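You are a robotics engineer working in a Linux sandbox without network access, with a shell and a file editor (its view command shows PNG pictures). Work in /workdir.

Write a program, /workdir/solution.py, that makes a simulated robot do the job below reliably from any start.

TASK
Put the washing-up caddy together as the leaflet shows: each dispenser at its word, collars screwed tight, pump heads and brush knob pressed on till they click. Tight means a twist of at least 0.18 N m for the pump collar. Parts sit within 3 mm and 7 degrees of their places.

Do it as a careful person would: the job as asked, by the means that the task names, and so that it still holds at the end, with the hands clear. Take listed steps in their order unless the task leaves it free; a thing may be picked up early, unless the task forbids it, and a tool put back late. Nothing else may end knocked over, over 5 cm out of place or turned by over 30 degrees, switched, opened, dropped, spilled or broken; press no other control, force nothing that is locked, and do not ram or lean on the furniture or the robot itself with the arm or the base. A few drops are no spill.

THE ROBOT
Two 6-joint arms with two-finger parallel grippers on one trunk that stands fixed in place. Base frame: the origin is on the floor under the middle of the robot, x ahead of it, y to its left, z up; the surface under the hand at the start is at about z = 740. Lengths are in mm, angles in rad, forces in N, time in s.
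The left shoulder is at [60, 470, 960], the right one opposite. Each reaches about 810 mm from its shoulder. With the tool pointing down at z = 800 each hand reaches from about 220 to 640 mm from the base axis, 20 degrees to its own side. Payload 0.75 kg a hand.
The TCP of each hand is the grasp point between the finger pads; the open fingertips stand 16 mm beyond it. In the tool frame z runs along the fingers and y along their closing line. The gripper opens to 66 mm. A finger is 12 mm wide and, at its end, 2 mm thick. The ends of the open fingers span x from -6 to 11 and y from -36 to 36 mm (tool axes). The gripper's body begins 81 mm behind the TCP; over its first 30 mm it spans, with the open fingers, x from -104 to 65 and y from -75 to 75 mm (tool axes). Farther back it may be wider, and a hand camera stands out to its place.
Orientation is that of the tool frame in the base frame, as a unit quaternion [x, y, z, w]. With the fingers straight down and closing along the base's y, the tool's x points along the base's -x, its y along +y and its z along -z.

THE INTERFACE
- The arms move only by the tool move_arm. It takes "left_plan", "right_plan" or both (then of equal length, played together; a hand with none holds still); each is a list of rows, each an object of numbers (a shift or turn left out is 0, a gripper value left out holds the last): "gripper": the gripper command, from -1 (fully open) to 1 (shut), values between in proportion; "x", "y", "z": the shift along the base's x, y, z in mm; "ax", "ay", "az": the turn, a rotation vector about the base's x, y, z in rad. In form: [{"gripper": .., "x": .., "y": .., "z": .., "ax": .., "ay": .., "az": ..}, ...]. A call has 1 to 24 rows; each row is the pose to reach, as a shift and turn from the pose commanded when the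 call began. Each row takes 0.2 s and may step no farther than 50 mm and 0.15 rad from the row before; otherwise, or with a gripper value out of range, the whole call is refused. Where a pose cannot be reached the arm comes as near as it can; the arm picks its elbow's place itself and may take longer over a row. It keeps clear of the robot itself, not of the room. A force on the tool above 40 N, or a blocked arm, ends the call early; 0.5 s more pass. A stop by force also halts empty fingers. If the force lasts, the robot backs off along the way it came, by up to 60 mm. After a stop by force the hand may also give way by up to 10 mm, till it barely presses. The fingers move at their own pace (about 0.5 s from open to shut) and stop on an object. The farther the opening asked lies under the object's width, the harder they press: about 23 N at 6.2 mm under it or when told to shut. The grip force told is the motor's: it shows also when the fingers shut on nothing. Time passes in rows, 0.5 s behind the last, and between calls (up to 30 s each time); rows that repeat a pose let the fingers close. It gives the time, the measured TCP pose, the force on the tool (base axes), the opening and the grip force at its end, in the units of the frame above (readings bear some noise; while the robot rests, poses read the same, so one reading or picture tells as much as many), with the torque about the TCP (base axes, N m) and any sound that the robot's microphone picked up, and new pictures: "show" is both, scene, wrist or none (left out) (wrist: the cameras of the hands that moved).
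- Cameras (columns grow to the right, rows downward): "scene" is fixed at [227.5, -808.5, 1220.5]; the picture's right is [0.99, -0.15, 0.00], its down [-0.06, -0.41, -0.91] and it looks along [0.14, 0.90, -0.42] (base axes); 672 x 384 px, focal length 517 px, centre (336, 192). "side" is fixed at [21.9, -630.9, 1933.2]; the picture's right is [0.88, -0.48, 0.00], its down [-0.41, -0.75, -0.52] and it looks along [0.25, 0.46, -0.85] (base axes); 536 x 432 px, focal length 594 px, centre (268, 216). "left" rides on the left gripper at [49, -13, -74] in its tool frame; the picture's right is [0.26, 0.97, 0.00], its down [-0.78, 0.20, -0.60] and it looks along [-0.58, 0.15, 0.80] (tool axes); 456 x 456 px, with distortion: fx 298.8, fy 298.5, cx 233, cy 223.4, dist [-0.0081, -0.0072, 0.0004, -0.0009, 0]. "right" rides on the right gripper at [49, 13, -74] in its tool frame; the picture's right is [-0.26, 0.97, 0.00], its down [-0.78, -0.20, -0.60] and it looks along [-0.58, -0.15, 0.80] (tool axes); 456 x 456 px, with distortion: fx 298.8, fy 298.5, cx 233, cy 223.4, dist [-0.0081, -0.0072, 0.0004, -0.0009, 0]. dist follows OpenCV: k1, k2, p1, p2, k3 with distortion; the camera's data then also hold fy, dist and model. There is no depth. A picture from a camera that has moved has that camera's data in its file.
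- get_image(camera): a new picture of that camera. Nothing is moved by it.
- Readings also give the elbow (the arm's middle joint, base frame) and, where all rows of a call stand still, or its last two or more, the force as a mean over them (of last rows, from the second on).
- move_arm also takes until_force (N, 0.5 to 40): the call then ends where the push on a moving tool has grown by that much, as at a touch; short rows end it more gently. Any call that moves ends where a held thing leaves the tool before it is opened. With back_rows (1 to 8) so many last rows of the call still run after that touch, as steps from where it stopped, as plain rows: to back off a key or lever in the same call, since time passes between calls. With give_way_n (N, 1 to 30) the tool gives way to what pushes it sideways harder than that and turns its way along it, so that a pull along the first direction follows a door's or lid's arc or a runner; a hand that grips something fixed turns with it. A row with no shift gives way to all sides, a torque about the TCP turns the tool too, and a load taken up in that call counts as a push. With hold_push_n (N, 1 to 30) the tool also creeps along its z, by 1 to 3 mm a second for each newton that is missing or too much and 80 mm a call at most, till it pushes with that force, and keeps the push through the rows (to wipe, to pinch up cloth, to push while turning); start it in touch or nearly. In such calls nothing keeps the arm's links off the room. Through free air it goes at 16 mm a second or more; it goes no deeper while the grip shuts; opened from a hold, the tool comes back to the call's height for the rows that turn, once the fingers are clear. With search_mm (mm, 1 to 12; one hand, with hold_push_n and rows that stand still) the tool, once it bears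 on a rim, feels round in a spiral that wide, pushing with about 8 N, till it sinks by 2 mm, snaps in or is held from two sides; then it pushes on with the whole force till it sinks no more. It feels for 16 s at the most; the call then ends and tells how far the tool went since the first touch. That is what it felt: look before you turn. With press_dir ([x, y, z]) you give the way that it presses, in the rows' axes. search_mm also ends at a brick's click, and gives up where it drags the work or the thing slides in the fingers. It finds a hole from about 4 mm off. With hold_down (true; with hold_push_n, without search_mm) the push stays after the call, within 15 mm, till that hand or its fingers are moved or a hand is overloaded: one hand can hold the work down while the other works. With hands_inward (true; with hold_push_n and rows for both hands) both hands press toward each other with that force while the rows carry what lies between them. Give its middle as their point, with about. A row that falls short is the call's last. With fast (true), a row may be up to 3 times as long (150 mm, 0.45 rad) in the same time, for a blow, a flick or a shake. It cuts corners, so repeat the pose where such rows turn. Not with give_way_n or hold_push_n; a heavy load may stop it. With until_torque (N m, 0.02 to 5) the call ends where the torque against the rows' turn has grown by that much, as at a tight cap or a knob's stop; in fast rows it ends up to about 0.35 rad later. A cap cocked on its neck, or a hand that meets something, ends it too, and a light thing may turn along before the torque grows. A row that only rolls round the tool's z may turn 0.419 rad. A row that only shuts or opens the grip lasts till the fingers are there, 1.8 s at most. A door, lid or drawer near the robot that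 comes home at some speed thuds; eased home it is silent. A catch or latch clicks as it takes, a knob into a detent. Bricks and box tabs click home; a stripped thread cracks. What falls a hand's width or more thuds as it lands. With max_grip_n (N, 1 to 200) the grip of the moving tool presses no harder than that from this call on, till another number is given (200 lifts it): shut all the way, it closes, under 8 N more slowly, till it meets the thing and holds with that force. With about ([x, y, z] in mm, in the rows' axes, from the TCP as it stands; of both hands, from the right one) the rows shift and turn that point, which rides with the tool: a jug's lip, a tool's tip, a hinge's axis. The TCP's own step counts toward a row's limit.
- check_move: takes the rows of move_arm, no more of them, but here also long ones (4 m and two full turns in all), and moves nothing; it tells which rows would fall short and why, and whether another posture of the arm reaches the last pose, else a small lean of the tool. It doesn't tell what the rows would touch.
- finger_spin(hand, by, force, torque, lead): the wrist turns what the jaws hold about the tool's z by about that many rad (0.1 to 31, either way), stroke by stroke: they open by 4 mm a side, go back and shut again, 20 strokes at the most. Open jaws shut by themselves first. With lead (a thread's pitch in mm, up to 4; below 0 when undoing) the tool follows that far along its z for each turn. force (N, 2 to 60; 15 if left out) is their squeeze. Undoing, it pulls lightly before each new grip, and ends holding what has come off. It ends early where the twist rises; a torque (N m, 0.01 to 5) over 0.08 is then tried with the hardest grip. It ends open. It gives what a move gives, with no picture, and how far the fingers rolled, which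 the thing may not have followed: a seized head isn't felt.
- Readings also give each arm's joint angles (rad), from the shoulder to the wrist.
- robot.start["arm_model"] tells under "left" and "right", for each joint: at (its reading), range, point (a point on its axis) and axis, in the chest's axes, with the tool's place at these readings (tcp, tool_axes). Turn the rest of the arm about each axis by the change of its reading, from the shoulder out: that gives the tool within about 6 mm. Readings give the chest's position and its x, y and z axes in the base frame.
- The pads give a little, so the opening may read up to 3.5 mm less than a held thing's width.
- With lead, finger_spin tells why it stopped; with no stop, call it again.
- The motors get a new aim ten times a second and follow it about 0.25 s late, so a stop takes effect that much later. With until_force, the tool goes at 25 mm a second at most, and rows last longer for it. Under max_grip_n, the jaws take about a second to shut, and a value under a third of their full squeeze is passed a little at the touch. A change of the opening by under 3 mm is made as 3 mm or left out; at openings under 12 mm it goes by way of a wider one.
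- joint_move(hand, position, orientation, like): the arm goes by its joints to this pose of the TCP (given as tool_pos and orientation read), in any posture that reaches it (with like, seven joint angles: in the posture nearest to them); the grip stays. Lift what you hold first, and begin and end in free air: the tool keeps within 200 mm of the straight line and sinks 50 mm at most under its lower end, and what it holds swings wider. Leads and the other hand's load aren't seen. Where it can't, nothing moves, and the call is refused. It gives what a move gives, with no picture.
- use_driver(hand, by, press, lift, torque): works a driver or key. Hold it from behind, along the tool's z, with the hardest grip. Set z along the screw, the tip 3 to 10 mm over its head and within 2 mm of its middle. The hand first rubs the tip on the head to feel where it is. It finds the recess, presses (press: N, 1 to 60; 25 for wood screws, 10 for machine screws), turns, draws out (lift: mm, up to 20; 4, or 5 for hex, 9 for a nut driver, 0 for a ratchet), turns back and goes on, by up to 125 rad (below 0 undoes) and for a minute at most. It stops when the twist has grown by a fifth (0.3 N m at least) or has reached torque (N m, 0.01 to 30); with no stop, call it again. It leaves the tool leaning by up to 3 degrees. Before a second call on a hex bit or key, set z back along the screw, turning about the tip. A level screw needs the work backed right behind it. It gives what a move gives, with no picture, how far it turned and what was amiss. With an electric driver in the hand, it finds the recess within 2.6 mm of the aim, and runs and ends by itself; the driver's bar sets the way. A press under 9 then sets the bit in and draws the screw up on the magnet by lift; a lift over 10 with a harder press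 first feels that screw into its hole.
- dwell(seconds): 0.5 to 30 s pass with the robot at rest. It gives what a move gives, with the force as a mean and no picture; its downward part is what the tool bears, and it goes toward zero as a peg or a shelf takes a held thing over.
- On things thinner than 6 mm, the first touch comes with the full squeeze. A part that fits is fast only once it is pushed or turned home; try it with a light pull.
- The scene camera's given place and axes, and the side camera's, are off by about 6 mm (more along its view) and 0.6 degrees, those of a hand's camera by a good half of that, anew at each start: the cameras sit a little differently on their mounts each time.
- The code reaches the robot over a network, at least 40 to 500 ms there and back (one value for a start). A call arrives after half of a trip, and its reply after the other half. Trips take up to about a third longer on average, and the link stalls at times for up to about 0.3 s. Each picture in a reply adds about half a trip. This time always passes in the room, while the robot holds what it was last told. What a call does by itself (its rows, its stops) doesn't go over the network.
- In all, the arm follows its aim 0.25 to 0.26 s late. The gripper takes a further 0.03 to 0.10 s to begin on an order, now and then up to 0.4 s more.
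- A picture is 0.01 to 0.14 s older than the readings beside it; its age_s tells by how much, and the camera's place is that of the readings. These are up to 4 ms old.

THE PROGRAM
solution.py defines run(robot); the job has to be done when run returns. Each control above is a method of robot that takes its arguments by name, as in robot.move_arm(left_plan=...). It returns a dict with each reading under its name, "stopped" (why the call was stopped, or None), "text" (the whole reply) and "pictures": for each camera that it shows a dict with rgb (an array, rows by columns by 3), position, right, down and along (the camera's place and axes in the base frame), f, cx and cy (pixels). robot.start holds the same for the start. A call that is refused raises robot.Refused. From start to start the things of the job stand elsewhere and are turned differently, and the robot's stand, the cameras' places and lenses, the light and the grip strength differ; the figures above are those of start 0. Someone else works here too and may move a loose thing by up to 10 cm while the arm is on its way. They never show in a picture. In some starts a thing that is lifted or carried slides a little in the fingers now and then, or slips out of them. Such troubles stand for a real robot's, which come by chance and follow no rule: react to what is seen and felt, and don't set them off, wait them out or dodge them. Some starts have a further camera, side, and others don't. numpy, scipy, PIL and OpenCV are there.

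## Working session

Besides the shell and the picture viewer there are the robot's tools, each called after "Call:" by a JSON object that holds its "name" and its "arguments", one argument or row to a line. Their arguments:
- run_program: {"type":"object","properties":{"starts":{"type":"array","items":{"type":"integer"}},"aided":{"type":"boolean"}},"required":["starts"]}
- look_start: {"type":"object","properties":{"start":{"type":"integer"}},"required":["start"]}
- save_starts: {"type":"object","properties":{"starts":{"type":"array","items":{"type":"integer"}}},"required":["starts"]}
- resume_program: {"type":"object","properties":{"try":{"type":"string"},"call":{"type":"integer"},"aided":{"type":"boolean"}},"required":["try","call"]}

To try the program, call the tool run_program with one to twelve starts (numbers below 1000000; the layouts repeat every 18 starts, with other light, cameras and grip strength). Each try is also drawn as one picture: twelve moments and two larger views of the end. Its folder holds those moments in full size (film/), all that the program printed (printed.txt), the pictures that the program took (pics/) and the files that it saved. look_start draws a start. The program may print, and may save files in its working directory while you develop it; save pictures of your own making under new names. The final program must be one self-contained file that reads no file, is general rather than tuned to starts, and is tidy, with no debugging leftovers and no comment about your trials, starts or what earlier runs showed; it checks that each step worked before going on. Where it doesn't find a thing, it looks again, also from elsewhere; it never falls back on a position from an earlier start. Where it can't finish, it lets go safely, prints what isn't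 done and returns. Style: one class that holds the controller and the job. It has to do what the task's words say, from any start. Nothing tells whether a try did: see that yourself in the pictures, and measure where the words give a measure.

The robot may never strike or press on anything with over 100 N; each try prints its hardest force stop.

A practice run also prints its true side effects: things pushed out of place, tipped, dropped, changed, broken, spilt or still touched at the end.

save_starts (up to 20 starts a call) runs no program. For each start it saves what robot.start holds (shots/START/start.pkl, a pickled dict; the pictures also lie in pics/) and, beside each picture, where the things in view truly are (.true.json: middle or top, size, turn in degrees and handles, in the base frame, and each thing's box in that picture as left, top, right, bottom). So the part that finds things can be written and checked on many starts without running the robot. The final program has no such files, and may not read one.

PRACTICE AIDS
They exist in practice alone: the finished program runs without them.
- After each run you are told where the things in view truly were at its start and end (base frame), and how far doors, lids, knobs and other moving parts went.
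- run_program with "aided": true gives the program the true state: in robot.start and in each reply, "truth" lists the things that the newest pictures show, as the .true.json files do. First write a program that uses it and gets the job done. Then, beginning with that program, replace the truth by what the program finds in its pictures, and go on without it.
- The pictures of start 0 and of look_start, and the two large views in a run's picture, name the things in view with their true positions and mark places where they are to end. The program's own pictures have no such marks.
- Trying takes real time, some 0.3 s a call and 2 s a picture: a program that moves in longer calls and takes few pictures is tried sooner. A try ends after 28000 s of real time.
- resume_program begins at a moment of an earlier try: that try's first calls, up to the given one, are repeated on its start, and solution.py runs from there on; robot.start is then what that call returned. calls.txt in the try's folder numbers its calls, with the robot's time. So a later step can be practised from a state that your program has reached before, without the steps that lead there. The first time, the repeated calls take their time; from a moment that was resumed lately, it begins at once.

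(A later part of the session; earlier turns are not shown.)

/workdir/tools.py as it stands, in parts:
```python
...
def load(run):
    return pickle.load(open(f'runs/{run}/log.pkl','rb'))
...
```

```bash
cd /workdir && sed -n 500,624p runs/031_start4/log.txt | cut -c1-170
```

```text
  in place? pumice [-0.1   0.34 -0.3  -0.27 -0.04  0.05]
== pumice call 464 t=1058.2 cpu=269
plan soap right 4.6 tilt 20 slant [ -5.1    0.   -14.02] spot None relay False
 snap 468 right
  see soap [0.81] [54] [-0.77  0.81 -0.63  0.01  0.01 -0.7 ]
 snap 470 right
  see soap [0.88] [89] [-0.07 -0.71 -0.68 -0.03  0.    0.12]
  grasp miss [ 1.19  0.28 -1.75 -0.05  0.12  0.04]
  width 24.5 25 32.9
 snap 476 right
  see soap [0.85] [105] [ 1.04 -0.77 -0.41 -1.1  -0.29 -1.91]
  easiest 12.244452029049006
 snap 479 right
  see soap [0.81] [107] [ 0.21  0.52  0.57  0.85 -0.11 -0.41]
  see base [0.78] [78, 47, 33, 27] [-0.18 -0.15  0.57 -0.01  0.02  0.16]
 snap 481 right
  see soap [0.85] [106] [ 0.07  0.13  0.08  0.21 -0.14 -0.07]
  see base [0.74] [103, 56, 41, 25] [ 0.27 -0.44  0.16 -0.02  0.01 -0.01]
  off [-0.75  1.48 -3.88  0.54 -0.04 -0.17]
 snap 483 right
  see soap [0.86] [107] [-0.01  0.01  0.03  0.06 -0.07 -0.03]
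  see base [0.76] [99, 47, 40, 26] [-0.13 -0.14  0.25 -0.    0.03  0.02]
  off [ 0.64  0.55 -0.09  0.18 -0.13  0.06]
  entered 0 [-1.31  0.8  -4.84  0.27  0.39 -0.08]
 snap 489 right
  see soap [0.86] [108] [-0.07  0.12 -0.01  0.18 -0.05  0.13]
  see base [0.73] [116, 60, 47, 25] [ 0.11 -0.24 -0.05 -0.02  0.04  0.02]
  off [-0.56 -1.41  5.42 -0.   -0.   -0.29]
 snap 493 right
  see soap [0.89] [106] [-0.05  0.04  0.    0.08 -0.03  0.15]
  see base [0.75] [111, 71, 49, 23] [-0.02 -0.13  0.04 -0.02  0.03  0.02]
  off [-0.47  0.41  0.22  0.09  0.05  0.07]
  entered 0 [-0.81  1.03 -4.82  0.34  0.27  0.03]
 snap 497 right
  see soap [0.88] [106] [-0.05 -0.11 -0.04  0.02 -0.02  0.16]
  see base [0.75] [104, 88, 49, 20] [-0.07  0.18  0.01 -0.02  0.03 -0.02]
  off [ 0.72 -1.01  2.99 -0.13 -0.14  0.14]
 snap 499 right
  see soap [0.87] [105] [-0.04 -0.16 -0.08  0.06 -0.03  0.09]
  see base [0.78] [99, 86, 43, 18] [ 0.06 -0.16 -0.09 -0.03 -0.02  0.05]
  off [ 0.64 -0.02  0.13 -0.09 -0.12  0.1 ]
  entered 0 [-0.14 -1.2  -2.2  -0.18  0.06  0.25]
  entered 0 [-0.38 -1.29 -2.68 -0.18  0.15  0.36]
  entered 0 [-1.09 -1.21 -5.94  0.21  0.03 -0.14]
  seated [-0.44 -2.27 -0.55 -0.09 -0.11  0.03]
 snap 507 right
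  see soap [0.81] [106] [-0.45  0.32  0.22  0.38  0.18  0.48]
  see base [0.76] [96, 87, 37, 15] [-0.29 -0.1   0.11  0.03  0.   -0.07]
  seen [ 0.02 -2.91 -0.46 -0.23 -0.12  0.14]
 snap 510 right
  see base [0.73] [130, 65, 51, 23] [ 0.05 -0.18  0.21 -0.03 -0.01  0.05]
  see soap [0.93] [86] [-0.09 -0.21 -0.4   0.01  0.19  0.25]
  in place? soap [-0.12  2.7  -0.86  0.24  0.3   0.39]
plan soap right 7.8 tilt -10 slant [0. 0. 0.] spot None relay False
 snap 514 right
  see base [0.71] [239, 62, 40, 23] [-0.18 -0.2   0.17 -0.07  0.11 -0.15]
  see soap [0.92] [73] [ 0.2  -1.07  0.77  0.03 -0.31 -0.03]
 snap 516 right
  see base [0.76] [284, 76, 45] [-0.06  0.19 -0.07 -0.04  0.12 -0.05]
  see soap [0.92] [95] [ 0.01 -0.33  0.14 -0.41 -0.04  0.  ]
  grasp miss [-1.16  1.39  0.89 -0.44 -0.45  0.1 ]
  width 24.2 25 32.9
 snap 520 right
  see soap [0.85] [112] [-0.56  0.49 -0.34 -0.07  0.46 -0.77]
  easiest 12.191266417167759
 snap 523 right
  see soap [0.82] [112] [-0.04 -0.03 -0.04 -0.04  0.1  -0.03]
  see base [0.75] [259, 37, 27, 16, 13] [-0.18  0.09  0.19 -0.06  0.04 -0.03]
 snap 525 right
  see soap [0.78] [112] [ 0.01 -0.11 -0.05 -0.17  0.01 -0.02]
  see base [0.76] [257, 41, 32, 12] [-0.05 -0.19  0.06 -0.06  0.04 -0.03]
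  off [ 0.9  -0.96 -1.73 -0.44 -0.42 -0.26]
  entered 0 [ 0.65 -1.55 -7.09 -0.51 -0.26 -0.18]
 snap 530 right
  see soap [0.36 0.85] [109] [ 0.28  3.   -1.76  3.51 -0.15  0.41]
  see base [0.77] [253, 39, 28] [ 0.12  0.01  0.08 -0.03  0.04 -0.04]
MISHAP the soap has slid too far in the fingers
 snap 534 right
  see soap [0.82] [109] [ 0.14 -0.26 -0.    0.06 -0.13  0.03]
  down [ 0.75  0.78  0.74  0.1   0.08 -0.14]
 snap 538 right
  see soap [0.87] [102] [ 0.19 -0.46 -0.01  0.   -0.01 -0.04]
plan soap right 2.8 tilt 5 slant [0. 0. 0.] spot None relay False
 snap 541 right
  see soap [0.86] [88] [ 0.09 -0.15  0.1   0.03 -0.04 -0.19]
 snap 543 right
  see soap [0.88] [106] [ 0.1  -0.27  0.04  0.02 -0.02  0.03]
  grasp miss [ 0.87 -1.06 -2.29  0.05 -0.08 -0.26]
  width 24.2 25 33.2
 snap 549 right
  see soap [0.86] [96] [ 0.39 -0.42  0.07 -0.22 -0.09  0.48]
  easiest 1.8074529157120822
 snap 552 right
  see soap [0.84] [96] [-0.01  0.1  -0.11 -0.01 -0.01  0.01]
  see base [0.68] [275, 122, 42, 21, 19] [ 0.25  1.09  0.14 -0.23  0.04 -0.42]
 snap 554 right
  see soap [0.77] [96] [-0.    0.31  0.17 -0.02  0.05 -0.01]
  see base [0.62] [273, 105, 36] [-0.01 -0.17  0.21 -0.33  0.01  0.09]
  off [-0.74  1.07 -1.35 -0.09  0.45 -0.41]
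  entered 0 [-0.83  2.27 -8.43  0.68  0.9  -0.49]
 snap 558 right
  see soap [0.84] [97] [-0.05 -0.15 -0.1  -0.11 -0.01 -0.05]
  see base [0.62] [260, 71, 33] [ 0.35 -0.14  0.29 -0.27  0.08 -0.04]
  off [-1.26  1.17 -5.2   0.15  0.27  0.19]
 snap 560 right
  see soap [0.86] [97] [-0.03 -0.06 -0.07 -0.05 -0.    0.01]
  see base [0.61] [275, 72, 36] [-0.19  0.   -0.01 -0.23  0.04  0.  ]
  off [ 0.8  -0.92  1.27 -0.39 -0.14 -0.09]
  entered 0 [-1.83  2.08 -5.94  0.44  0.55 -0.14]
 snap 564 right
  see soap [0.84] [84] [-0.07  0.06 -0.01  0.04  0.04 -0.1 ]
  see base [0.61] [263, 35, 32] [ 0.08 -0.09  0.02 -0.2   0.01 -0.05]
  off [-0.25  0.94 -1.62  0.1   0.09  0.03]
  entered 0 [-0.53  0.77 -5.32  0.23  0.32  0.11]
  seated [ 0.65  0.21 -0.36 -0.01 -0.01 -0.49]
 snap 568 right
  see soap [0.86] [82] [-0.13 -0.34  0.33 -0.34  0.06 -0.22]
  see base [0.58 0.69] [271, 38, 33] [-0.06 -1.88 -0.13  0.28 -0.07  0.62]
  seen [ 0.67 -1.94 -0.06 -0.18 -0.07 -1.27]
 snap 571 right
  see base [0.7] [298, 69, 35] [ 0.01  0.05  0.24  0.19 -0.05 -0.01]
  see soap [0.83] [92] [ 0.13 -0.13  0.28 -0.04 -0.03 -0.22]
  in place? soap [-0.53  1.83  0.23  0.15  0.03 -1.48]
== soap call 571 t=1263.2 cpu=287
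plan dish right 1.4 tilt 0 slant [-0.  0. -0.] spot None relay False
```

```bash
cd /workdir && sed -n 571,650p runs/031_start9/log.txt | cut -c1-170; sed -n 294,400p runs/031_start9/log.txt | cut -c1-200
```

```text
  in place? pumice [-1.57  0.35 -0.2   0.28  0.23 -1.15]
== pumice call 620 t=1366.8 cpu=742
plan soap right 3.9 tilt 30 slant [-0. -0.  0.] spot None relay False
 snap 625 right
  see soap [0.8] [73] [-0.62 -0.05 -0.06  0.01  0.05 -0.34]
 snap 627 right
  see soap [0.7] [106] [-0.62  0.58  0.1  -0.02  0.08 -0.03]
  grasp miss [-0.66  0.59 -2.15 -0.18 -0.06  0.31]
  width 24.3 25 23.8
 snap 632 right
  see soap [0.6  0.63] [107] [-0.71 -0.46 -0.06 -0.16  0.94 -0.39]
  easiest 1.932059433826613
 snap 635 right
  see soap [0.62] [106] [ 0.05  0.38  0.15  0.13  0.12 -0.07]
  see base [0.64] [150, 97, 41, 35] [ 0.67 -1.04  0.15 -0.03  0.02  0.28]
 snap 637 right
  see soap [0.7] [116] [ 0.25  0.27  0.14  0.14 -0.16  0.02]
  see base [0.6  0.59 0.59] [185, 113, 47, 22] [ 0.39 -0.07  0.31 -0.05  0.03  0.07]
  off [ 0.41  0.16  4.53  0.12 -0.59 -0.07]
 snap 640 right
  see soap [0.71] [116] [ 0.14  0.04  0.03  0.05 -0.09  0.07]
  see base [0.56 0.55 0.55] [189, 113, 50, 20] [ 0.2  -0.19  0.01 -0.06  0.03  0.01]
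  off [-0.28 -0.66  0.35 -0.21  0.11  0.11]
  entered 0 [-1.03  0.23 -4.54  0.06  0.45  0.16]
 snap 645 right
  see soap [0.7] [116] [ 0.22  0.02  0.11 -0.12 -0.1   0.04]
  see base [0.6] [225, 124, 44, 13] [-0.09 -0.3  -0.13  0.01  0.07  0.1 ]
  off [-0.06  0.12  2.28  0.06  0.07  0.08]
  entered 0 [-0.57 -0.1  -3.9  -0.04  0.28  0.17]
 snap 649 right
  see soap [0.65] [96] [ 0.13  0.23 -0.05  0.14 -0.1  -0.04]
  see base [0.57 0.57 0.58] [295, 66, 41] [ 0.25 -0.34 -0.2   0.02 -0.04 -0.02]
  off [-0.82  0.42  0.31  0.31  0.04  0.12]
  entered 0 [-0.19 -1.14 -3.33 -0.04 -0.15  0.15]
  seated [ 2.06 -2.53  2.16 -0.39 -0.81 -0.16]
 snap 653 right
  see soap [0.59 0.66] [89] [ 0.28  0.82  0.1   0.12 -0.29  0.06]
  see base [0.58 0.58 0.58] [322, 41, 24] [ 0.01 -0.06 -0.07 -0.04 -0.   -0.06]
  seen [ 2.15 -1.82  2.18 -0.31 -1.1  -0.08]
 snap 656 right
  see base [0.55 0.55 0.54] [229, 82, 42, 12] [ 0.05 -0.41 -0.36 -0.01  0.    0.14]
  see soap [0.64] [90] [ 2.85  1.17 -1.71 -0.5  -0.79  1.38]
  in place? soap [ 0.62  2.95  0.48 -0.15  0.36  1.29]
plan soap right 5.2 tilt 20 slant [ 0.  0. -0.] spot None relay False
 snap 659 right
  see base [0.62] [238, 80, 41, 16] [ 0.34  0.33 -0.07 -0.05  0.08 -0.04]
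  see soap [0.77] [77] [ 0.06 -0.   -0.38  0.32  0.17  0.1 ]
 snap 661 right
  see base [0.56 0.58 0.58] [299, 83, 31] [ 0.13 -0.63  0.08 -0.1  -0.04  0.12]
  see soap [0.72] [94] [ 0.04  0.    0.22  0.16 -0.04 -0.08]
  grasp miss [-4.53  0.43 -6.71 -0.07 -0.63  0.11]
  width 24.5 25 23.0
  !! 664 move_arm stopped in row 6 (right hand): the held thing left the tool; the commanded pose is now the measured one []
MISHAP stopped in row 6 (right hand): the held thing left the tool; the commanded pose is now the measured one
== search soap call 666 t=1442.1 cpu=746
 snap 669 right
 snap 671 right
 snap 674 right
 snap 676 right
 snap 678 right
  trials soap [(0.33, 20, 1), (0.16, -18, 0), (0.13, -24, 0), (0.14, -25, 0), (0.17, -29, 90)]
 snap 682 left
 snap 684 left
 snap 687 left
 snap 689 left
 snap 691 left
 snap 694 left
 snap 696 left
 snap 700 right
 snap 702 right
 snap 705 right
 snap 707 right
 snap 709 right
 snap 712 right
 snap 714 right
  trials soap [(0.39, 18, 1), (0.17, -6, 3), (0.15, -9, 4), (0.12, -14, 2), (0.13, -14, 0)]
FOUND soap [492.38 -36.85 782.77] lean 2 parent base set()
  in place? soap [-1.67  0.26  0.36 -1.06 -1.23 -1.59]
== soap call 714 t=1562.4 cpu=881
plan dish right 1.6 tilt 5 slant [-0. -0. -0.] spot None relay False
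  trials second collar [(0.44, 29, 177), (0.39, 28, 8), (0.4, 28, 0), (0.38, 26, 6), (0.37, 25, 9)]
FOUND second collar [385.88 -33.78 748.44] lean 177 parent None {('pump collar', 388.0, -35.0, 748.0, 180)}
plan second collar right 4.5 tilt -180 slant [ 0.  0. -0.] spot None relay True
 snap 305 right
  see second collar [0.42 0.58 0.65] [65] [ 4.01  0.61 11.85 -1.68  1.91  0.  ]
 snap 307 right
  see second collar [0.44 0.49 0.62] [91] [ 1.66 -1.01  3.37  2.32  2.69 -0.01]
  grasp miss [ -1.91  -2.4  -18.5    0.39  -0.35  -0.49]
  !! 310 move_arm stopped in row 1 (right hand): the force on the tool passed its limit at 42 N (the readings are from after the stop); the commanded pose is now the measured one []
MISHAP stopped in row 1 (right hand): the force on the tool passed its limit at 42 N (the readings are from after the stop); the commanded pose is now the measured one
MISHAP there is no way to take the second collar
MISHAP there is no way to take the second collar
MISHAP there is no way to take the second collar
MISHAP there is no way to take the second collar
GAVE UP there is no way to take the second collar
plan first head left 0.8 tilt 10 slant [ 0. -0.  0.] spot None relay False
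 snap 321 left
  see first head [0.06 0.07 0.07] [66] [ 1.21  0.09  0.04 -0.   -0.01  0.12]
MISHAP the first head is not where it was
== search first head call 322 t=690.1 cpu=438
 snap 326 right
 snap 328 right
 snap 331 right
 snap 333 right
 snap 336 right
  trials first head [(0.38, 22, 177), (0.38, 21, 177), (0.41, 21, 13), (0.39, 18, 21), (0.35, 17, 176)]
FOUND first head [388.46  71.04 748.72] lean 176 parent None set()
plan first head right 9.9 tilt -150 slant [0. 0. 0.] spot None relay True
 snap 338 right
  see first head [0.49 0.52 0.53] [75] [-1.42  0.33  0.6  -1.33  0.86 -3.11]
 snap 340 right
  see first head [0.41 0.52 0.49] [97] [-0.23 -0.76 -0.6  -2.21  0.01 -6.83]
  grasp miss [-0.66  0.84 -4.64 -0.34  0.11 -0.16]
  width 19.7 21 24.2
 snap 345 right
  see first head [0.4  0.41 0.45] [116] [ 0.39  0.28 -2.23  1.9  -0.93  0.14]
  meeting 4.9 (array([ 414.24,  -19.88, 1017.16]), array([ 0.  ,  0.94, -0.35]), array([ 0.  , -0.94, -0.35])) [-0.13  0.22 -0.97]
 snap 348 right
  see first head [0.39 0.45 0.47] [115] [ 0.21  0.78  0.66  2.36 -0.88  0.55]
 snap 352 left
  see first head [0.5  0.47 0.57] [39] [ 0.39  0.32  1.41 -0.54 -0.01 -1.28]
 snap 354 left
  see first head [0.55 0.59 0.55] [66] [-0.04  0.59  0.06 -0.15  1.89  2.12]
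  grasp miss [-2.03  0.2  -3.23  0.39  0.11  0.11]
  width 25.7 21 24.4
MISHAP the first head is not between the fingers
  meeting 4.1 (array([ 406.54,  -18.28, 1013.87]), array([-0.18,  0.93, -0.31]), array([-0.18, -0.93, -0.31])) [-0.13  0.22 -0.97]
 snap 363 right
  see first head [0.46 0.46 0.45] [113] [ 0.22  0.17 -0.73  1.06 -0.12  0.13]
 snap 366 left
  see first head [0.49 0.53 0.64] [41] [ 1.75  1.19  1.78  1.56 -4.35 -8.83]
 snap 368 left
  see first head [0.46 0.58 0.7 ] [48] [ 2.56 -0.14 -2.29 -1.07 -5.95 -8.36]
  grasp miss [ -0.05   2.75 -12.76  -1.13  -1.13  -1.06]
  width 9.9 21 3.1
MISHAP the first head is not between the fingers
  meeting 6.4 (array([ 397.59,  -17.67, 1006.58]), array([-0.  ,  0.92, -0.39]), array([-0.  , -0.92, -0.39])) [ 0.26  0.   -0.97]
 snap 377 right
  see first head [0.4  0.39 0.36] [110] [-1.35 -0.72  0.88 -2.53  1.64 -0.7 ]
 snap 380 left
  see first head [0.52 0.51 0.49] [42] [ 0.47 -0.31  0.5  -0.97  0.05 -0.4 ]
 snap 382 left
  see first head [0.6 0.6] [64] [-0.07  0.14  0.59  0.36 -0.04 -0.41]
  grasp miss [ 0.54  0.33 -0.19  0.3  -0.31 -0.23]
  width 35.7 44.4 23.9
MISHAP the first head is not between the fingers
  meeting 2.0 (array([ 407.02,  -18.6 , 1014.61]), array([-0.16,  0.95, -0.27]), array([-0.16, -0.95, -0.27])) [-0.13  0.22 -0.97]
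 snap 391 right
  see first head [0.45 0.47 0.46] [113] [-0.06 -0.23 -0.37  0.22  0.41  0.29]
 snap 394 left
  see first head [0.74] [41] [ 1.19  0.7   0.13  0.43 -0.86  1.07]
 snap 396 left
  see first head [0.6  0.66] [47] [ 0.34  0.17 -0.49  0.05 -0.68 -2.16]
  grasp miss [  1.46   3.4  -12.7   -0.72  -1.12  -1.01]
  width 20.2 21 24.2
  !! 400 move_arm None ['heard: thud']
  !! 401 move_arm stopped in row 7 (right hand): the arm was blocked (hand on the other arm); the commanded pose is now the measured one []
MISHAP stopped in row 7 (right hand): the arm was blocked (hand on the other arm); the commanded pose is now the measured one
== search first head call 403 t=897.5 cpu=496
 snap 406 right
 snap 409 right
 snap 412 right
 snap 415 right
 snap 417 right
  trials first head [(0.41, 34, 84), (0.41, 34, 84), (0.41, 33, 84), (0.4, 33, 84), (0.35, 21, 84)]
FOUND first head [ 329.21 -104.44  747.25] lean 84 parent None set()
plan first head right 19.7 tilt 90 slant [-0.  0. -0.] spot None relay True
 snap 419 right
  see first head [0.51 0.5  0.54] [72] [-0.99 -0.06 -0.13 -0.16 -0.71  1.18]
 snap 421 right
  see first head [0.47 0.47 0.47] [97] [ 0.24  0.03  0.26 -0.11 -0.11  0.46]
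  grasp miss [-1.36  0.31 -8.18  0.05  0.06 -1.52]
  width 43.4 44.4 24.1
 snap 425 right
  see first head [0.59 0.59 0.57] [112] [ 0.38  0.5   1.44  1.29 -0.01 -6.27]
  meeting 0.9 (array([ 404.28,  -13.07, 1005.25]), array([-0.  ,  0.74, -0.67]), array([-0.  , -0.74, -0.67])) [ 0.13  0.22 -0.97]
 snap 428 right
  see first head [0.58 0.59 0.57] [112] [-0.04 -0.03  0.02 -0.04 -0.04 -0.8 ]
 snap 431 left
  see first head [0.62] [38] [ 0.4   0.23 -0.38 -0.4  -3.48 -1.07]
 snap 433 left
  see first head [0.72] [34] [-0.15  0.15  0.27  0.01 -0.73 -0.65]
  grasp miss [ 12.35 -18.59 -32.41  -0.57  -2.02  -1.27]
  width 0.0 21 18.7
MISHAP the first head is not between the fingers
GAVE UP the first head is not between the fingers
 snap 443 right
```

```bash
cd /workdir && ls shots/0 shots/0/pics; python - <<'E'
import json,glob
for f in glob.glob('shots/0/pics/*scene*.true.json'):
    d=json.load(open(f))
    for t in (d if isinstance(d,list) else d.get('things',d)): print(t)
E
ls runs/030_start20 runs/030_start20/film; cat runs/030_start20/*.txt | head -5
```

```text
shots/0:
pics
start.pkl

shots/0/pics:
000_left.json
000_left.png
000_left.true.json
000_right.json
000_right.png
000_right.true.json
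000_scene.json
000_scene.png
000_scene.true.json
000_side.json
000_side.png
000_side.true.json
{'name': 'caddy base', 'centre': [502.0, 9.0, 760.0], 'size': [280.0, 92.0, 40.0], 'yaw': -86.0, 'tilt': 0, 'foot_top_z': [740.0, 780.0], 'box': [369, 185, 459, 274]}
{'name': 'dish soap dispenser', 'centre': [417.0, 367.0, 794.0], 'size': [50.0, 50.0, 108.0], 'yaw': -117.0, 'tilt': 0, 'foot_top_z': [740.0, 848.0], 'box': [326, 119, 351, 163]}
{'name': 'soap pump', 'centre': [520.0, -213.0, 819.0], 'size': [23.0, 23.0, 135.0], 'yaw': -97.0, 'tilt': 0, 'foot_top_z': [751.0, 886.0], 'box': [468, 215, 485, 264]}
{'name': 'hand soap dispenser', 'centre': [321.0, 163.0, 794.0], 'size': [50.0, 50.0, 108.0], 'yaw': -7.0, 'tilt': 0, 'foot_top_z': [740.0, 848.0], 'box': [294, 151, 320, 206]}
{'name': 'soap pump', 'centre': [580.0, -220.0, 819.0], 'size': [23.0, 23.0, 135.0], 'yaw': -97.0, 'tilt': 0, 'foot_top_z': [751.0, 886.0], 'box': [509, 215, 527, 264]}
{'name': 'drain grid', 'centre': [622.0, 303.0, 768.0], 'size': [66.0, 74.0, 56.0], 'yaw': 131.0, 'tilt': 0, 'foot_top_z': [740.0, 796.0], 'box': [406, 144, 446, 176]}
{'name': 'pumice block', 'centre': [385.0, 247.0, 767.0], 'size': [25.0, 70.0, 54.0], 'yaw': 45.0, 'tilt': 0, 'foot_top_z': [740.0, 794.0], 'box': [319, 156, 348, 188]}
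{'name': 'laundry soap bar', 'centre': [422.0, -279.0, 767.0], 'size': [25.0, 70.0, 54.0], 'yaw': 87.0, 'tilt': 0, 'foot_top_z': [740.0, 794.0], 'box': [389, 301, 447, 347]}
{'name': 'brush dish', 'centre': [384.0, -178.0, 752.0], 'size': [56.0, 56.0, 24.0], 'yaw': -21.0, 'tilt': 0, 'foot_top_z': [740.0, 764.0], 'box': [354, 274, 392, 308]}
{'name': 'brush head', 'centre': [311.0, -288.0, 764.0], 'size': [44.0, 44.0, 48.0], 'yaw': -139.0, 'tilt': 0, 'foot_top_z': [740.0, 788.0], 'box': [319, 321, 354, 365]}
{'name': 'pump collar', 'centre': [409.0, -14.0, 748.0], 'size': [32.0, 32.0, 17.0], 'yaw': -70.0, 'tilt': 0, 'foot_top_z': [740.0, 757.0], 'box': [358, 229, 376, 246]}
{'name': 'pump head', 'centre': [309.0, 3.0, 750.0], 'size': [21.0, 45.0, 20.0], 'yaw': 125.0, 'tilt': 0, 'foot_top_z': [740.0, 760.0], 'box': [300, 227, 321, 246]}
{'name': 'pump collar', 'centre': [355.0, 88.0, 748.0], 'size': [32.0, 32.0, 17.0], 'yaw': -33.0, 'tilt': 0, 'foot_top_z': [740.0, 757.0], 'box': [321, 206, 337, 221]}
{'name': 'pump head', 'centre': [358.0, -108.0, 750.0], 'size': [21.0, 45.0, 20.0], 'yaw': -72.0, 'tilt': 0, 'foot_top_z': [740.0, 760.0], 'box': [335, 257, 361, 274]}
{'name': 'brush knob', 'centre': [604.0, -117.0, 756.0], 'size': [32.0, 32.0, 32.0], 'yaw': 68.0, 'tilt': 0, 'foot_top_z': [740.0, 772.0], 'box': [485, 244, 505, 252]}
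{'name': 'pump block', 'centre': [550.0, -217.0, 776.0], 'size': [56.0, 120.0, 72.0], 'yaw': -97.0, 'tilt': 0, 'foot_top_z': [740.0, 812.0], 'box': [443, 251, 542, 315]}
runs/030_start20:
calls.txt
ck
film
film.png
log.pkl
log.txt
pics
printed.txt
solution.py
st

runs/030_start20/film:
00_0s.png
01_39s.png
02_87s.png
03_156s.png
04_219s.png
05_304s.png
06_467s.png
07_644s.png
08_795s.png
09_929s.png
10_1145s.png
11_1319s.png
1 1.7 s move_arm
2 6.0 s move_arm
3 9.3 s move_arm
4 10.4 s move_arm
5 13.4 s move_arm
```

View /workdir/start0/pics/000_side.png

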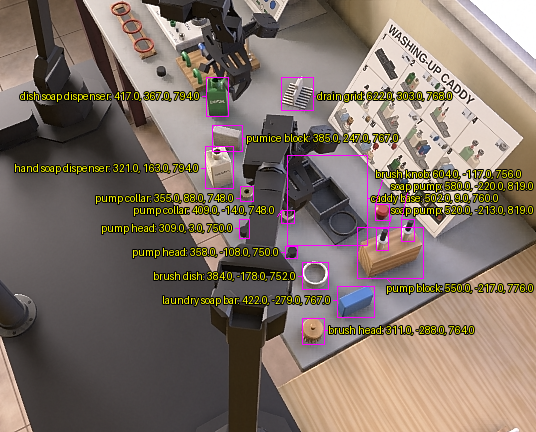

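```bash
cd /workdir && grep -h "MISHAP\|GAVE" runs/02[4-9]_*/log.txt runs/030_*/log.txt | cut -c1-110 | sed 's/row [0-9]*//' | sort | uniq -c | sort -rn | head -40; grep -n "MISHAP\|GAVE\|^inspect" runs/030_*/log.txt | cut -c1-140 | grep -v inspect; grep -h "^inspect" runs/030_*/log.txt | sed "s/True/1/g; s/False/0/g; s/None/-/g; s/, //g; s/ dispenser//g; s/'//g; s/: //g" | cut -c1-260
```

```text
     10 MISHAP stopped in  (left hand): the held thing left the tool; the commanded pose is now the measured one
      6 MISHAP the knob did not click
      6 MISHAP out of reach
      5 MISHAP the brush is nowhere to be seen
      4 MISHAP the pumice does not go in
      4 MISHAP the first pump is not where it was
      4 MISHAP the first head did not click
      4 MISHAP stopped in  (right hand): the held thing left the tool; the commanded pose is now the measured on
      3 MISHAP stopped in  (right hand): the held thing left the tool; the commanded pose is now the measured one
      2 MISHAP the second head is not where it was
      2 MISHAP the second collar is not where it was
      2 MISHAP the first pump is nowhere to be seen
      2 MISHAP the first head does not go in
      1 MISHAP the second pump is not where it was
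      1 MISHAP the pumice is not where it was
      1 MISHAP the pumice does not go down
      1 MISHAP the grid does not go in
      1 MISHAP the grid does not go down
      1 MISHAP the first collar is not where it was
      1 MISHAP the first collar is not between the fingers
      1 MISHAP the dish has slid too far in the fingers
      1 MISHAP stopped in  (left hand): the force on the tool passed its limit at 44 N (the readings are from aft
      1 GAVE UP the pumice does not go in
      1 GAVE UP the brush is nowhere to be seen
runs/030_start20/log.txt:302:MISHAP the second collar is not where it was
runs/030_start22/log.txt:511:MISHAP the second head is not where it was
runs/030_start24/log.txt:284:MISHAP the second collar is not where it was
runs/030_start24/log.txt:494:MISHAP the second pump is not where it was
runs/030_start26/log.txt:671:MISHAP stopped in row 7 (right hand): the held thing left the tool; the commanded pose is now the measured one
runs/030_start26/log.txt:692:MISHAP the brush is nowhere to be seen
runs/030_start26/log.txt:713:MISHAP the brush is nowhere to be seen
runs/030_start26/log.txt:734:MISHAP the brush is nowhere to be seen
runs/030_start26/log.txt:755:MISHAP the brush is nowhere to be seen
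runs/030_start26/log.txt:776:MISHAP the brush is nowhere to be seen
runs/030_start26/log.txt:777:GAVE UP the brush is nowhere to be seen
runs/030_start27/log.txt:492:MISHAP the second head is not where it was
runs/030_start29/log.txt:698:MISHAP the dish has slid too far in the fingers
runs/030_start34/log.txt:578:MISHAP the grid does not go down
runs/030_start35/log.txt:550:MISHAP stopped in row 6 (left hand): the held thing left the tool; the commanded pose is now the measured one
runs/030_start35/log.txt:584:MISHAP the pumice is not where it was
runs/030_start35/log.txt:681:MISHAP the pumice does not go in
runs/030_start35/log.txt:752:MISHAP the pumice does not go in
runs/030_start35/log.txt:823:MISHAP the pumice does not go in
runs/030_start35/log.txt:894:MISHAP the pumice does not go in
runs/030_start35/log.txt:895:GAVE UP the pumice does not go in
inspect {DISH[-111]HANDS[1111]first pump[----]second pump[----]first collar[-111]second collar[1111]first head[--11]second head[1111]grid[1111]pumice[1111]soap[1111]dish[1111]brush[1111]knob[11-1]}
inspect {DISH[1111]HANDS[1111]first pump[----]second pump[----]first collar[1111]second collar[1111]first head[11--]second head[1111]grid[1111]pumice[1111]soap[1111]dish[1--1]brush[1--0]knob[1--1]}
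inspect {DISH[-11-]HANDS[1111]first pump[----]second pump[----]first collar[111-]second collar[1111]first head[111-]second head[1111]grid[11-1]pumice[11-1]soap[11-1]dish[1--1]brush[1--1]knob[1--1]}
inspect {DISH[111-]HANDS[1111]first pump[----]second pump[----]first collar[111-]second collar[1111]first head[-1--]second head[1111]grid[1111]pumice[1111]soap[1111]dish[-111]brush[1111]knob[1111]}
inspect {DISH[-111]HANDS[1111]first pump[----]second pump[---0]first collar[11-1]second collar[1111]first head[1--1]second head[1111]grid[1111]pumice[1111]soap[1111]dish[111-]brush[111-]knob[111-]}
inspect {DISH[-111]HANDS[1111]first pump[----]second pump[----]first collar[1111]second collar[1111]first head[111-]second head[1111]grid[11-1]pumice[11-1]soap[11-1]dish[11-1]brush[1--1]knob[1--1]}
inspect {DISH[-111]HANDS[1111]first pump[----]second pump[----]first collar[11-1]second collar[1111]first head[11--]second head[1111]grid[1111]pumice[1111]soap[1111]dish[1-11]brush[1-11]knob[1-11]}
inspect {DISH[111-]HANDS[1111]first pump[----]second pump[----]first collar[11--]second collar[1111]first head[11--]second head[1111]grid[1111]pumice[1111]soap[1111]dish[-111]brush[1111]knob[1111]}
inspect {DISH[11--]HANDS[1111]first pump[----]second pump[----]first collar[11--]second collar[1111]first head[11--]second head[1111]grid[1111]pumice[1111]soap[1111]dish[1111]brush[1111]knob[1111]}
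inspect {DISH[-111]HANDS[1111]first pump[----]second pump[----]first collar[11-1]second collar[1111]first head[11--]second head[1111]grid[1111]pumice[1111]soap[1111]dish[1-11]brush[1-11]knob[1-11]}
```

```bash
cd /workdir && for s in 22 24; do grep -n "in place? \(brush\|dish\|knob\)" runs/030_start$s/log.txt; awk '/^== knob/{f=1} f' runs/030_start$s/log.txt | grep "see \(brush\|dish\|knob\|base\)" | cut -c1-150; done; sed -n 486,512p runs/030_start24/log.txt | cut -c1-170
```

```text
748:  in place? dish [-0.21  0.41  1.41 -0.13  0.03  0.02]
785:  in place? brush [0.01 1.11 1.3  0.27 0.25 0.22]
821:  in place? knob [-3.38  4.65 -1.63 -0.95 -0.12  0.01]
883:  in place? dish [-0.28  0.3   1.81 -0.25 -0.09 -0.  ]
884:  in place? brush [ 1.28 -7.24 -0.78  0.26  0.06 -0.01]
885:  in place? knob [-0.8   6.95 -0.23 -0.31  0.34  0.  ]
  see base [0.49 0.5  0.49] [238, 73, 70, 47, 42, 35, 33, 33, 31, 31, 24, 27, 16] [-0.17 -0.42 -0.6  -0.2   0.09  0.46]
  see dish [0.74] [25] [-0.19 -0.11 -0.01  0.09 -0.02 -0.01]
  see brush [0.21 0.42 0.32] [78] [-1.58 -3.73  0.9   0.49 -1.31 -0.  ]
  see knob [0.3  0.61] [70] [-0.95  7.59  0.34 -0.57  0.88  0.  ]
  see base [0.54 0.56 0.52] [165, 62, 53, 41, 44, 42, 37, 36, 34, 12] [ 0.88 -0.34 -0.17 -0.18  0.03  0.06]
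  see base [0.6] [169, 67, 44, 42, 37, 39, 39, 12, 12] [-0.22 -0.18 -0.07 -0.01 -0.01 -0.11]
  see base [0.51 0.51 0.51] [275, 75, 69, 73, 68, 56, 47, 46, 38, 35, 20, 16] [ 0.02  0.14  0.07 -0.08 -0.02 -0.01]
  see dish [0.65] [21] [-0.06  0.27  0.03 -0.12 -0.01  0.01]
  see brush [0.27 0.32 0.32] [74] [-0.68  0.25 -1.54  0.89 -0.78 -0.  ]
  see knob [0.73] [69] [ 0.03  1.12 -0.22 -0.57 -0.1   0.01]
708:  in place? dish [ 0.22  0.49  0.47  0.1  -0.16 -0.26]
740:  in place? brush [-0.12  0.38  0.87 -0.16 -0.37  0.07]
782:  in place? knob [-1.6   4.86 -7.12 -1.61  0.62  0.  ]
839:  in place? dish [-0.07  0.72  0.51 -0.03 -0.1   0.  ]
840:  in place? brush [-4.83 -8.68  4.58  1.58 -1.12  0.01]
841:  in place? knob [ 4.18 10.55 -4.51 -1.5   1.98 -0.02]
  see base [0.59 0.59 0.6 ] [236, 72, 69, 50, 45, 38, 36, 34, 33, 32, 27, 23] [-0.6   0.99  0.55 -0.    0.25 -0.22]
  see dish [0.7] [23] [ 0.13  0.02 -0.    0.04  0.03  0.  ]
  see brush [0.41 0.55 0.54] [87] [-0.85 -6.51 -0.09  0.69 -0.45 -0.01]
  see knob [0.23 0.58 0.7 ] [61] [-0.44  9.97 -5.52 -1.62  2.35  0.  ]
  see base [0.71] [266, 74, 65, 58, 56, 54, 48, 45, 40, 16] [ 0.64 -0.    0.1   0.   -0.04  0.02]
  see base [0.75] [73, 27, 28, 28, 27, 17, 14] [ 0.37 -0.1   0.12  0.14  0.12 -0.  ]
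  see base [0.64] [256, 89, 67, 66, 65, 56, 39, 28, 23, 20] [ 0.11 -0.47 -0.1   0.   -0.05  0.06]
  see dish [0.61] [21] [-0.11  0.18  0.01 -0.08 -0.07  0.  ]
  see brush [0.29 0.38 0.35] [98] [-5.42  1.01 -1.62  0.12  0.01  0.  ]
  see knob [0.24 0.75] [70] [ 5.08 -0.72  1.5   0.08  0.58  0.  ]
  see base [0.76] [85, 80, 75, 55, 22] [-0.03  0.37  0.23  0.03 -0.   -0.09]
  see HANDS dispenser [0.8] [30] [ 0.04  0.03  0.24 -0.12  0.13 -0.12]
  see second pump [0.64] [57] [-0.13 -0.06  0.26 -0.18 -0.15  0.03]
 snap 416 right
  see second head [0.76] [118] [-0.01 -0.07  0.05 -0.14  0.05  0.04]
  see base [0.78] [118, 79, 72, 39, 12] [-0.13 -0.27  0.12 -0.02 -0.03 -0.09]
  see HANDS dispenser [0.78] [36] [ 0.04 -0.08  0.41  0.11  0.05  0.18]
  see second pump [0. 0. 0.] [0] [0. 0. 0. 0. 0. 0.]
MISHAP the second pump is not where it was
 snap 421 left
 snap 424 left
 snap 426 left
 snap 429 left
  see second pump [0.79] [36] [ 0.4   0.48  0.18 -0.16 -0.05  0.  ]
  see second pump [0.71] [45] [-1.34 -1.67  1.58 -0.45  0.03 -0.  ]
  see second pump [0.71] [53] [-1.01 -0.5   0.88 -0.19  0.38 -0.  ]
  see second pump [0.66] [49] [-0.79  0.38  0.62  0.71 -0.05 -0.  ]
  easiest 0.5940296933530076
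 snap 433 right
  see second head [0.79] [118] [ 0.04  0.02 -0.03 -0.08 -0.18  0.1 ]
  see base [0.79] [88, 81, 77, 55, 25, 0] [ 0.44 -0.2   0.18  0.01 -0.04 -0.1 ]
  see HANDS dispenser [0.84] [31] [-0.07  0.01  0.24 -0.09 -0.07 -0.18]
  see second pump [0.62] [59] [ 0.04 -0.17  0.2  -0.04  0.1   0.02]
 snap 435 right
  see second head [0.72] [120] [ 0.01 -0.04  0.11 -0.09 -0.01  0.03]
  see base [0.77] [104, 85, 79, 35, 16, 13] [-0.2  -0.67  0.23 -0.05 -0.02 -0.15]
  see HANDS dispenser [0.84] [35] [ 0.04 -0.05  0.3   0.03  0.06  0.14]
```

```bash
cd /workdir && sed -n 780,822p runs/030_start22/log.txt | cut -c1-170;  sed -n 738,783p runs/030_start24/log.txt | cut -c1-170; grep -h "in place? knob\|in place? first head\|in place? second head" runs/030_*/log.txt | head -70 | awk '{printf "%s\n",$0}' | cut -c12-80 | paste - - - | head -30
```

```text
  seen [ 1.43 -0.54  0.17  0.05 -0.48  0.24]
 snap 713 right
  see base [0.61] [224, 41, 24, 22, 12] [-0.08 -0.35 -0.2  -0.02  0.03 -0.01]
  see dish [0.67] [82] [-0.11  0.02  0.54 -0.15  0.03  0.02]
  see brush [0.55 0.54 0.52] [245] [ 0.27 -0.41  1.19 -0.15 -0.05 -0.03]
  in place? brush [0.01 1.11 1.3  0.27 0.25 0.22]
== brush call 713 t=1414.9 cpu=69
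plan knob right 0.2 tilt 5 slant [ 0. -0. -0.] spot None taker None
 snap 716 right
  see knob [0.8] [104] [-0.52  0.19 -0.27  0.01  0.07  0.  ]
 snap 718 right
  see knob [0.81] [143] [0.2  0.17 0.09 0.05 0.01 0.  ]
  grasp miss [-0.58  1.31 -3.22 -0.08 -0.02 -0.29]
  width 30.4 32 26.7
 snap 722 right
  see knob [0.74] [161] [ 0.62  0.5   0.08  0.4  -0.15 -0.11]
  easiest 0.11988701301409366
 snap 725 right
  see knob [0.7] [162] [-0.12  0.07  0.11  0.19  0.09 -0.15]
  see base [0.5  0.49 0.49] [209, 34, 23, 13] [ 0.36  1.85 -1.4   0.01  0.1  -0.9 ]
  see dish [0.59 0.78] [72] [-0.22  0.01  3.14  0.46  0.18 -0.  ]
  see brush [0.62] [146] [ 0.02  0.41  0.03 -0.64 -0.33  0.  ]
 snap 727 right
  see knob [0.73] [162] [-0.09  0.05  0.08  0.1   0.09 -0.08]
  see base [0.49 0.5  0.49] [224, 40, 16] [-0.06  0.38 -1.08  0.04 -0.07 -0.07]
  see dish [0.81] [69] [-0.1  -0.04  0.23  0.01  0.02 -0.  ]
  see brush [0.55 0.48 0.53] [123] [-0.08  0.07 -0.14 -0.49  0.02  0.01]
  off [-1.48 -1.14  0.87 -0.27 -0.14  0.03]
  entered 0 [-0.3  -0.27 -3.38 -0.09 -0.24 -0.27]
  seated [-0.32  0.31 -0.91  0.17 -0.28  0.17]
  press 0 False [-0.32  0.31 -0.91  0.17 -0.28  0.17] [3.3 3.2 7.4]
  press 4 False [-0.1   0.29 -1.    0.22 -0.26  0.31] [-8.  -5.4  8.4]
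  press 8 False [ 0.48  0.44 -1.41  0.43 -0.34  0.19] [-3.4 -1.8 12.4]
  press 12 False [ 0.36  0.25 -1.85  0.35 -0.24  0.3 ] [-5.9 -3.8 15.9]
  !! 736 move_arm None ['heard: snap']
  press 16 True [-0.46 -0.36 -4.46  0.3   0.04  0.5 ] [ 8.1  6.1 17.7]
 snap 740 right
  see base [0.48 0.48 0.49] [256, 48, 19] [ 0.14  0.17 -0.69  0.03 -0.01 -0.11]
  see dish [0.75] [68] [ 0.15 -0.07  0.23  0.12 -0.12 -0.02]
  see brush [0.51 0.6 ] [130] [ 3.11 -4.94  1.24  1.48  1.18  0.01]
  see knob [0.71] [137] [-3.5   4.86 -2.   -1.48 -0.17  0.01]
  in place? knob [-3.38  4.65 -1.63 -0.95 -0.12  0.01]
== knob call 740 t=1461.2 cpu=72
  see dish [0.82] [97] [-0.02  0.12  0.34  0.04  0.04  0.01]
  see brush [0.64] [271] [ 0.25 -0.23  0.96 -0.27 -0.41 -0.03]
  in place? brush [-0.12  0.38  0.87 -0.16 -0.37  0.07]
== brush call 640 t=1092.7 cpu=71
plan knob right 0.4 tilt 5 slant [-0. -0. -0.] spot None taker None
 snap 643 right
  see knob [0.87] [113] [-0.81 -0.15 -0.18 -0.    0.05  0.  ]
 snap 645 right
  see knob [0.83] [156] [-0.19 -0.29  0.27 -0.06  0.12  0.02]
  grasp miss [-1.07  0.33 -2.07  0.24 -0.17  0.18]
  width 30.6 32 27.9
 snap 649 right
  see knob [0.79] [187] [-0.09 -0.16  0.02 -0.2   0.36  0.03]
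  easiest 0.06150242389137997
 snap 652 right
  see knob [0.81] [187] [-0.09 -0.03  0.21  0.09  0.07 -0.07]
  see base [0.7] [213, 42, 18, 12] [-0.24 -0.11 -0.32 -0.    0.09  0.04]
  see dish [0.83] [76] [0.18 0.43 0.45 0.02 0.11 0.02]
  see brush [0.73] [130] [-0.19  0.2   0.16 -0.4  -0.23 -0.  ]
 snap 654 right
  see knob [0.79] [187] [-0.09 -0.02  0.13  0.04  0.1  -0.01]
  see base [0.74] [243, 45, 14] [ 0.1  -0.24 -0.21 -0.    0.06 -0.02]
  see dish [0.83] [90] [0.06 0.23 0.41 0.12 0.09 0.01]
  see brush [0.72] [128] [-0.05  0.04 -0.04 -0.2  -0.11 -0.01]
  off [-1.49 -1.42  1.54  0.08  0.11  0.06]
 snap 657 right
  see knob [0.78] [187] [-0.04 -0.    0.06  0.04  0.04 -0.  ]
  see base [0.71] [240, 46, 14] [-0.2  -0.05 -0.13  0.06  0.04 -0.04]
  see dish [0.83] [93] [0.02 0.23 0.41 0.15 0.02 0.  ]
  see brush [0.7] [133] [-0.11  0.06  0.03 -0.27  0.   -0.01]
  off [-0.31 -0.48  1.24  0.   -0.1   0.22]
  entered 0 [-0.31 -0.35 -4.06 -0.29  0.09  0.13]
  seated [ 0.55  1.2   0.74  0.39 -0.22 -0.19]
  press 0 False [ 0.55  1.2   0.74  0.39 -0.22 -0.19] [2.6 1.4 9.4]
  press 4 False [ 0.7   1.58  0.4   0.58 -0.26 -0.26] [ 4.9  3.2 13.9]
  press 8 False [ 0.73  1.68  0.29  0.65 -0.26 -0.14] [ 3.6  4.3 16.1]
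  press 12 False [ 0.64  1.46  0.33  0.54 -0.19 -0.15] [-3.8 -2.7 16.7]
  !! 666 move_arm None ['heard: snap']
  press 16 True [ 0.33  0.87 -1.34  0.38 -0.27 -0.08] [-3.6 -2.3 17. ]
 snap 670 right
  see base [0.73] [256, 51, 17] [-0.02 -0.14 -0.28  0.08  0.05 -0.03]
  see dish [0.86] [91] [-0.04  0.25  0.36  0.04 -0.02  0.01]
  see brush [0.44 0.53 0.59] [131] [ 1.76 -3.59  8.09  2.45 -1.21  0.01]
  see knob [0.78] [153] [-1.6   5.15 -7.93 -2.43  1.3   0.  ]
  in place? knob [-1.6   4.86 -7.12 -1.61  0.62  0.  ]
== knob call 670 t=1131.2 cpu=73
 first head [ 0.11 -0.3   0.1   0.44  0.07 -0.27]	 second head [ 0.04 -0.46  0.08  0.4  -0.19 -0.98]	 knob [ 0.07  0.03  0.09 -0.   -0.01  0.  ]
 first head [-0.28  0.03  0.04  0.2  -0.02 -0.33]	 second head [-0.16 -0.13 -0.01  0.33 -0.13 -1.15]	 knob [ 0.09  0.07 -0.05 -0.11  0.27 -0.  ]
 first head [ 0.13  0.55  0.1   0.05 -0.42 -0.86]	 second head [ 0.05  0.12  0.2  -0.07  0.18 -0.2 ]	 knob [-3.38  4.65 -1.63 -0.95 -0.12  0.01]
 first head [-1.2   0.66 -0.83  1.52 -2.34 -3.52]	 second head [-0.53  0.68 -1.24  0.02 -0.2  -0.32]	 knob [-0.8   6.95 -0.23 -0.31  0.34  0.  ]
 first head [-0.59  0.42  0.42 -0.07  0.62 -0.79]	 second head [ 0.17  0.14  0.2  -0.14 -0.07 -0.66]	 knob [-1.6   4.86 -7.12 -1.61  0.62  0.  ]
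 first head [-0.01  0.13 -0.03 -0.25 -0.26 -1.33]	 second head [-0.19 -0.05 -0.06 -0.24 -0.04 -0.09]	 knob [ 4.18 10.55 -4.51 -1.5   1.98 -0.02]
 first head [ 0.01  0.23  0.2  -0.35  0.5  -0.07]	 second head [ 0.22  0.54 -0.35 -0.48  0.07 -0.87]	 first head [-0.34  0.43  0.51  0.18 -0.15 -0.37]
 second head [ 0.17  0.36 -0.05 -0.91  0.2  -0.86]	 knob [-3.05  2.63 -2.34 -1.81 -0.92 -0.01]	 first head [-0.29  0.09  0.04 -0.02 -0.15 -0.46]
 second head [ 0.09  0.08 -0.02 -0.63 -0.02 -1.79]	 knob [ 0.08  0.03 -0.07 -0.13 -0.08 -0.  ]	 first head [-0.12 -0.63  0.76 -0.26  0.01 -0.84]
 second head [ 0.07 -0.26  0.04  0.03  0.67 -0.82]	 knob [ 0.06  0.29  0.24  0.59  0.04 -0.01]	 first head [-0.08 -0.21  0.02 -0.38 -0.16 -1.58]
 second head [-0.35 -0.08  0.08  0.2   0.15 -1.48]	 knob [ 0.04 -0.06  0.04 -0.03  0.09  0.  ]	 first head [-0.31  0.11 -0.39 -0.31 -0.48 -1.29]
 second head [ 0.14 -0.38  0.88  0.1  -0.18 -0.44]	 knob [-0.16 -0.   -0.48 -0.25  0.46  0.02]	 first head [-0.29  0.12 -0.05 -0.19 -0.1  -0.5 ]
 second head [ 0.13 -0.13 -0.14  0.08 -0.19 -0.11]	 knob [-0.16  0.22 -0.05 -0.05  0.18  0.  ]	 first head [ 0.01 -0.06  0.31 -0.08  0.1  -0.29]
 second head [ 0.19 -0.21  0.43 -0.31  0.14 -0.53]	 knob [-0.17 -0.06 -0.04 -0.22  0.15  0.01]	 first head [-0.17 -0.04  0.03  0.06 -0.14  0.06]
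 second head [ 0.01  0.01 -0.13  0.09 -0.04 -0.16]	 knob [-0.07  0.05 -0.03  0.04  0.09  0.  ]	 first head [ 0.17  0.62  0.14 -0.51  0.1   0.22]
 second head [ 0.04  0.09  0.16 -0.43 -0.03  0.24]	 knob [-0.1  -0.13  0.21 -0.13  0.04  0.01]	 first head [-0.1   0.15  0.08 -0.33  0.05 -1.05]
 second head [-0.13 -0.   -0.09 -0.23 -0.14 -0.36]	 knob [ 0.16  0.06 -0.16  0.09  0.02  0.  ]	 first head [-0.23  0.13  0.59 -0.13  0.07 -0.23]
 second head [-0.01  0.09  0.25 -0.27 -0.01 -0.81]	 knob [ 0.07 -0.13  0.16 -0.11  0.07  0.04]	 first head [-0.06  0.09  0.2  -0.04 -0.02  0.48]
 second head [-0.11  0.03  0.22 -0.25 -0.08 -1.41]	 knob [ 0.07  0.11 -0.1  -0.01  0.17 -0.  ]	 first head [-0.15  0.27  0.02 -0.24 -0.02  0.28]
 second head [ 0.01 -0.09  0.39 -0.06  0.31 -0.17]	 knob [ 0.03 -0.15  0.02 -0.09 -0.09  0.01]	 first head [-0.3   0.03  0.07  0.14 -0.13  0.09]
 second head [ 0.01  0.04 -0.04 -0.14 -0.14 -0.44]	 knob [-0.13  0.11 -0.01  0.11  0.12  0.  ]	 first head [-0.01  0.21  0.13 -0.32  0.07 -0.29]
 second head [-0.03 -0.02  0.07  0.13  0.04 -1.11]		
```

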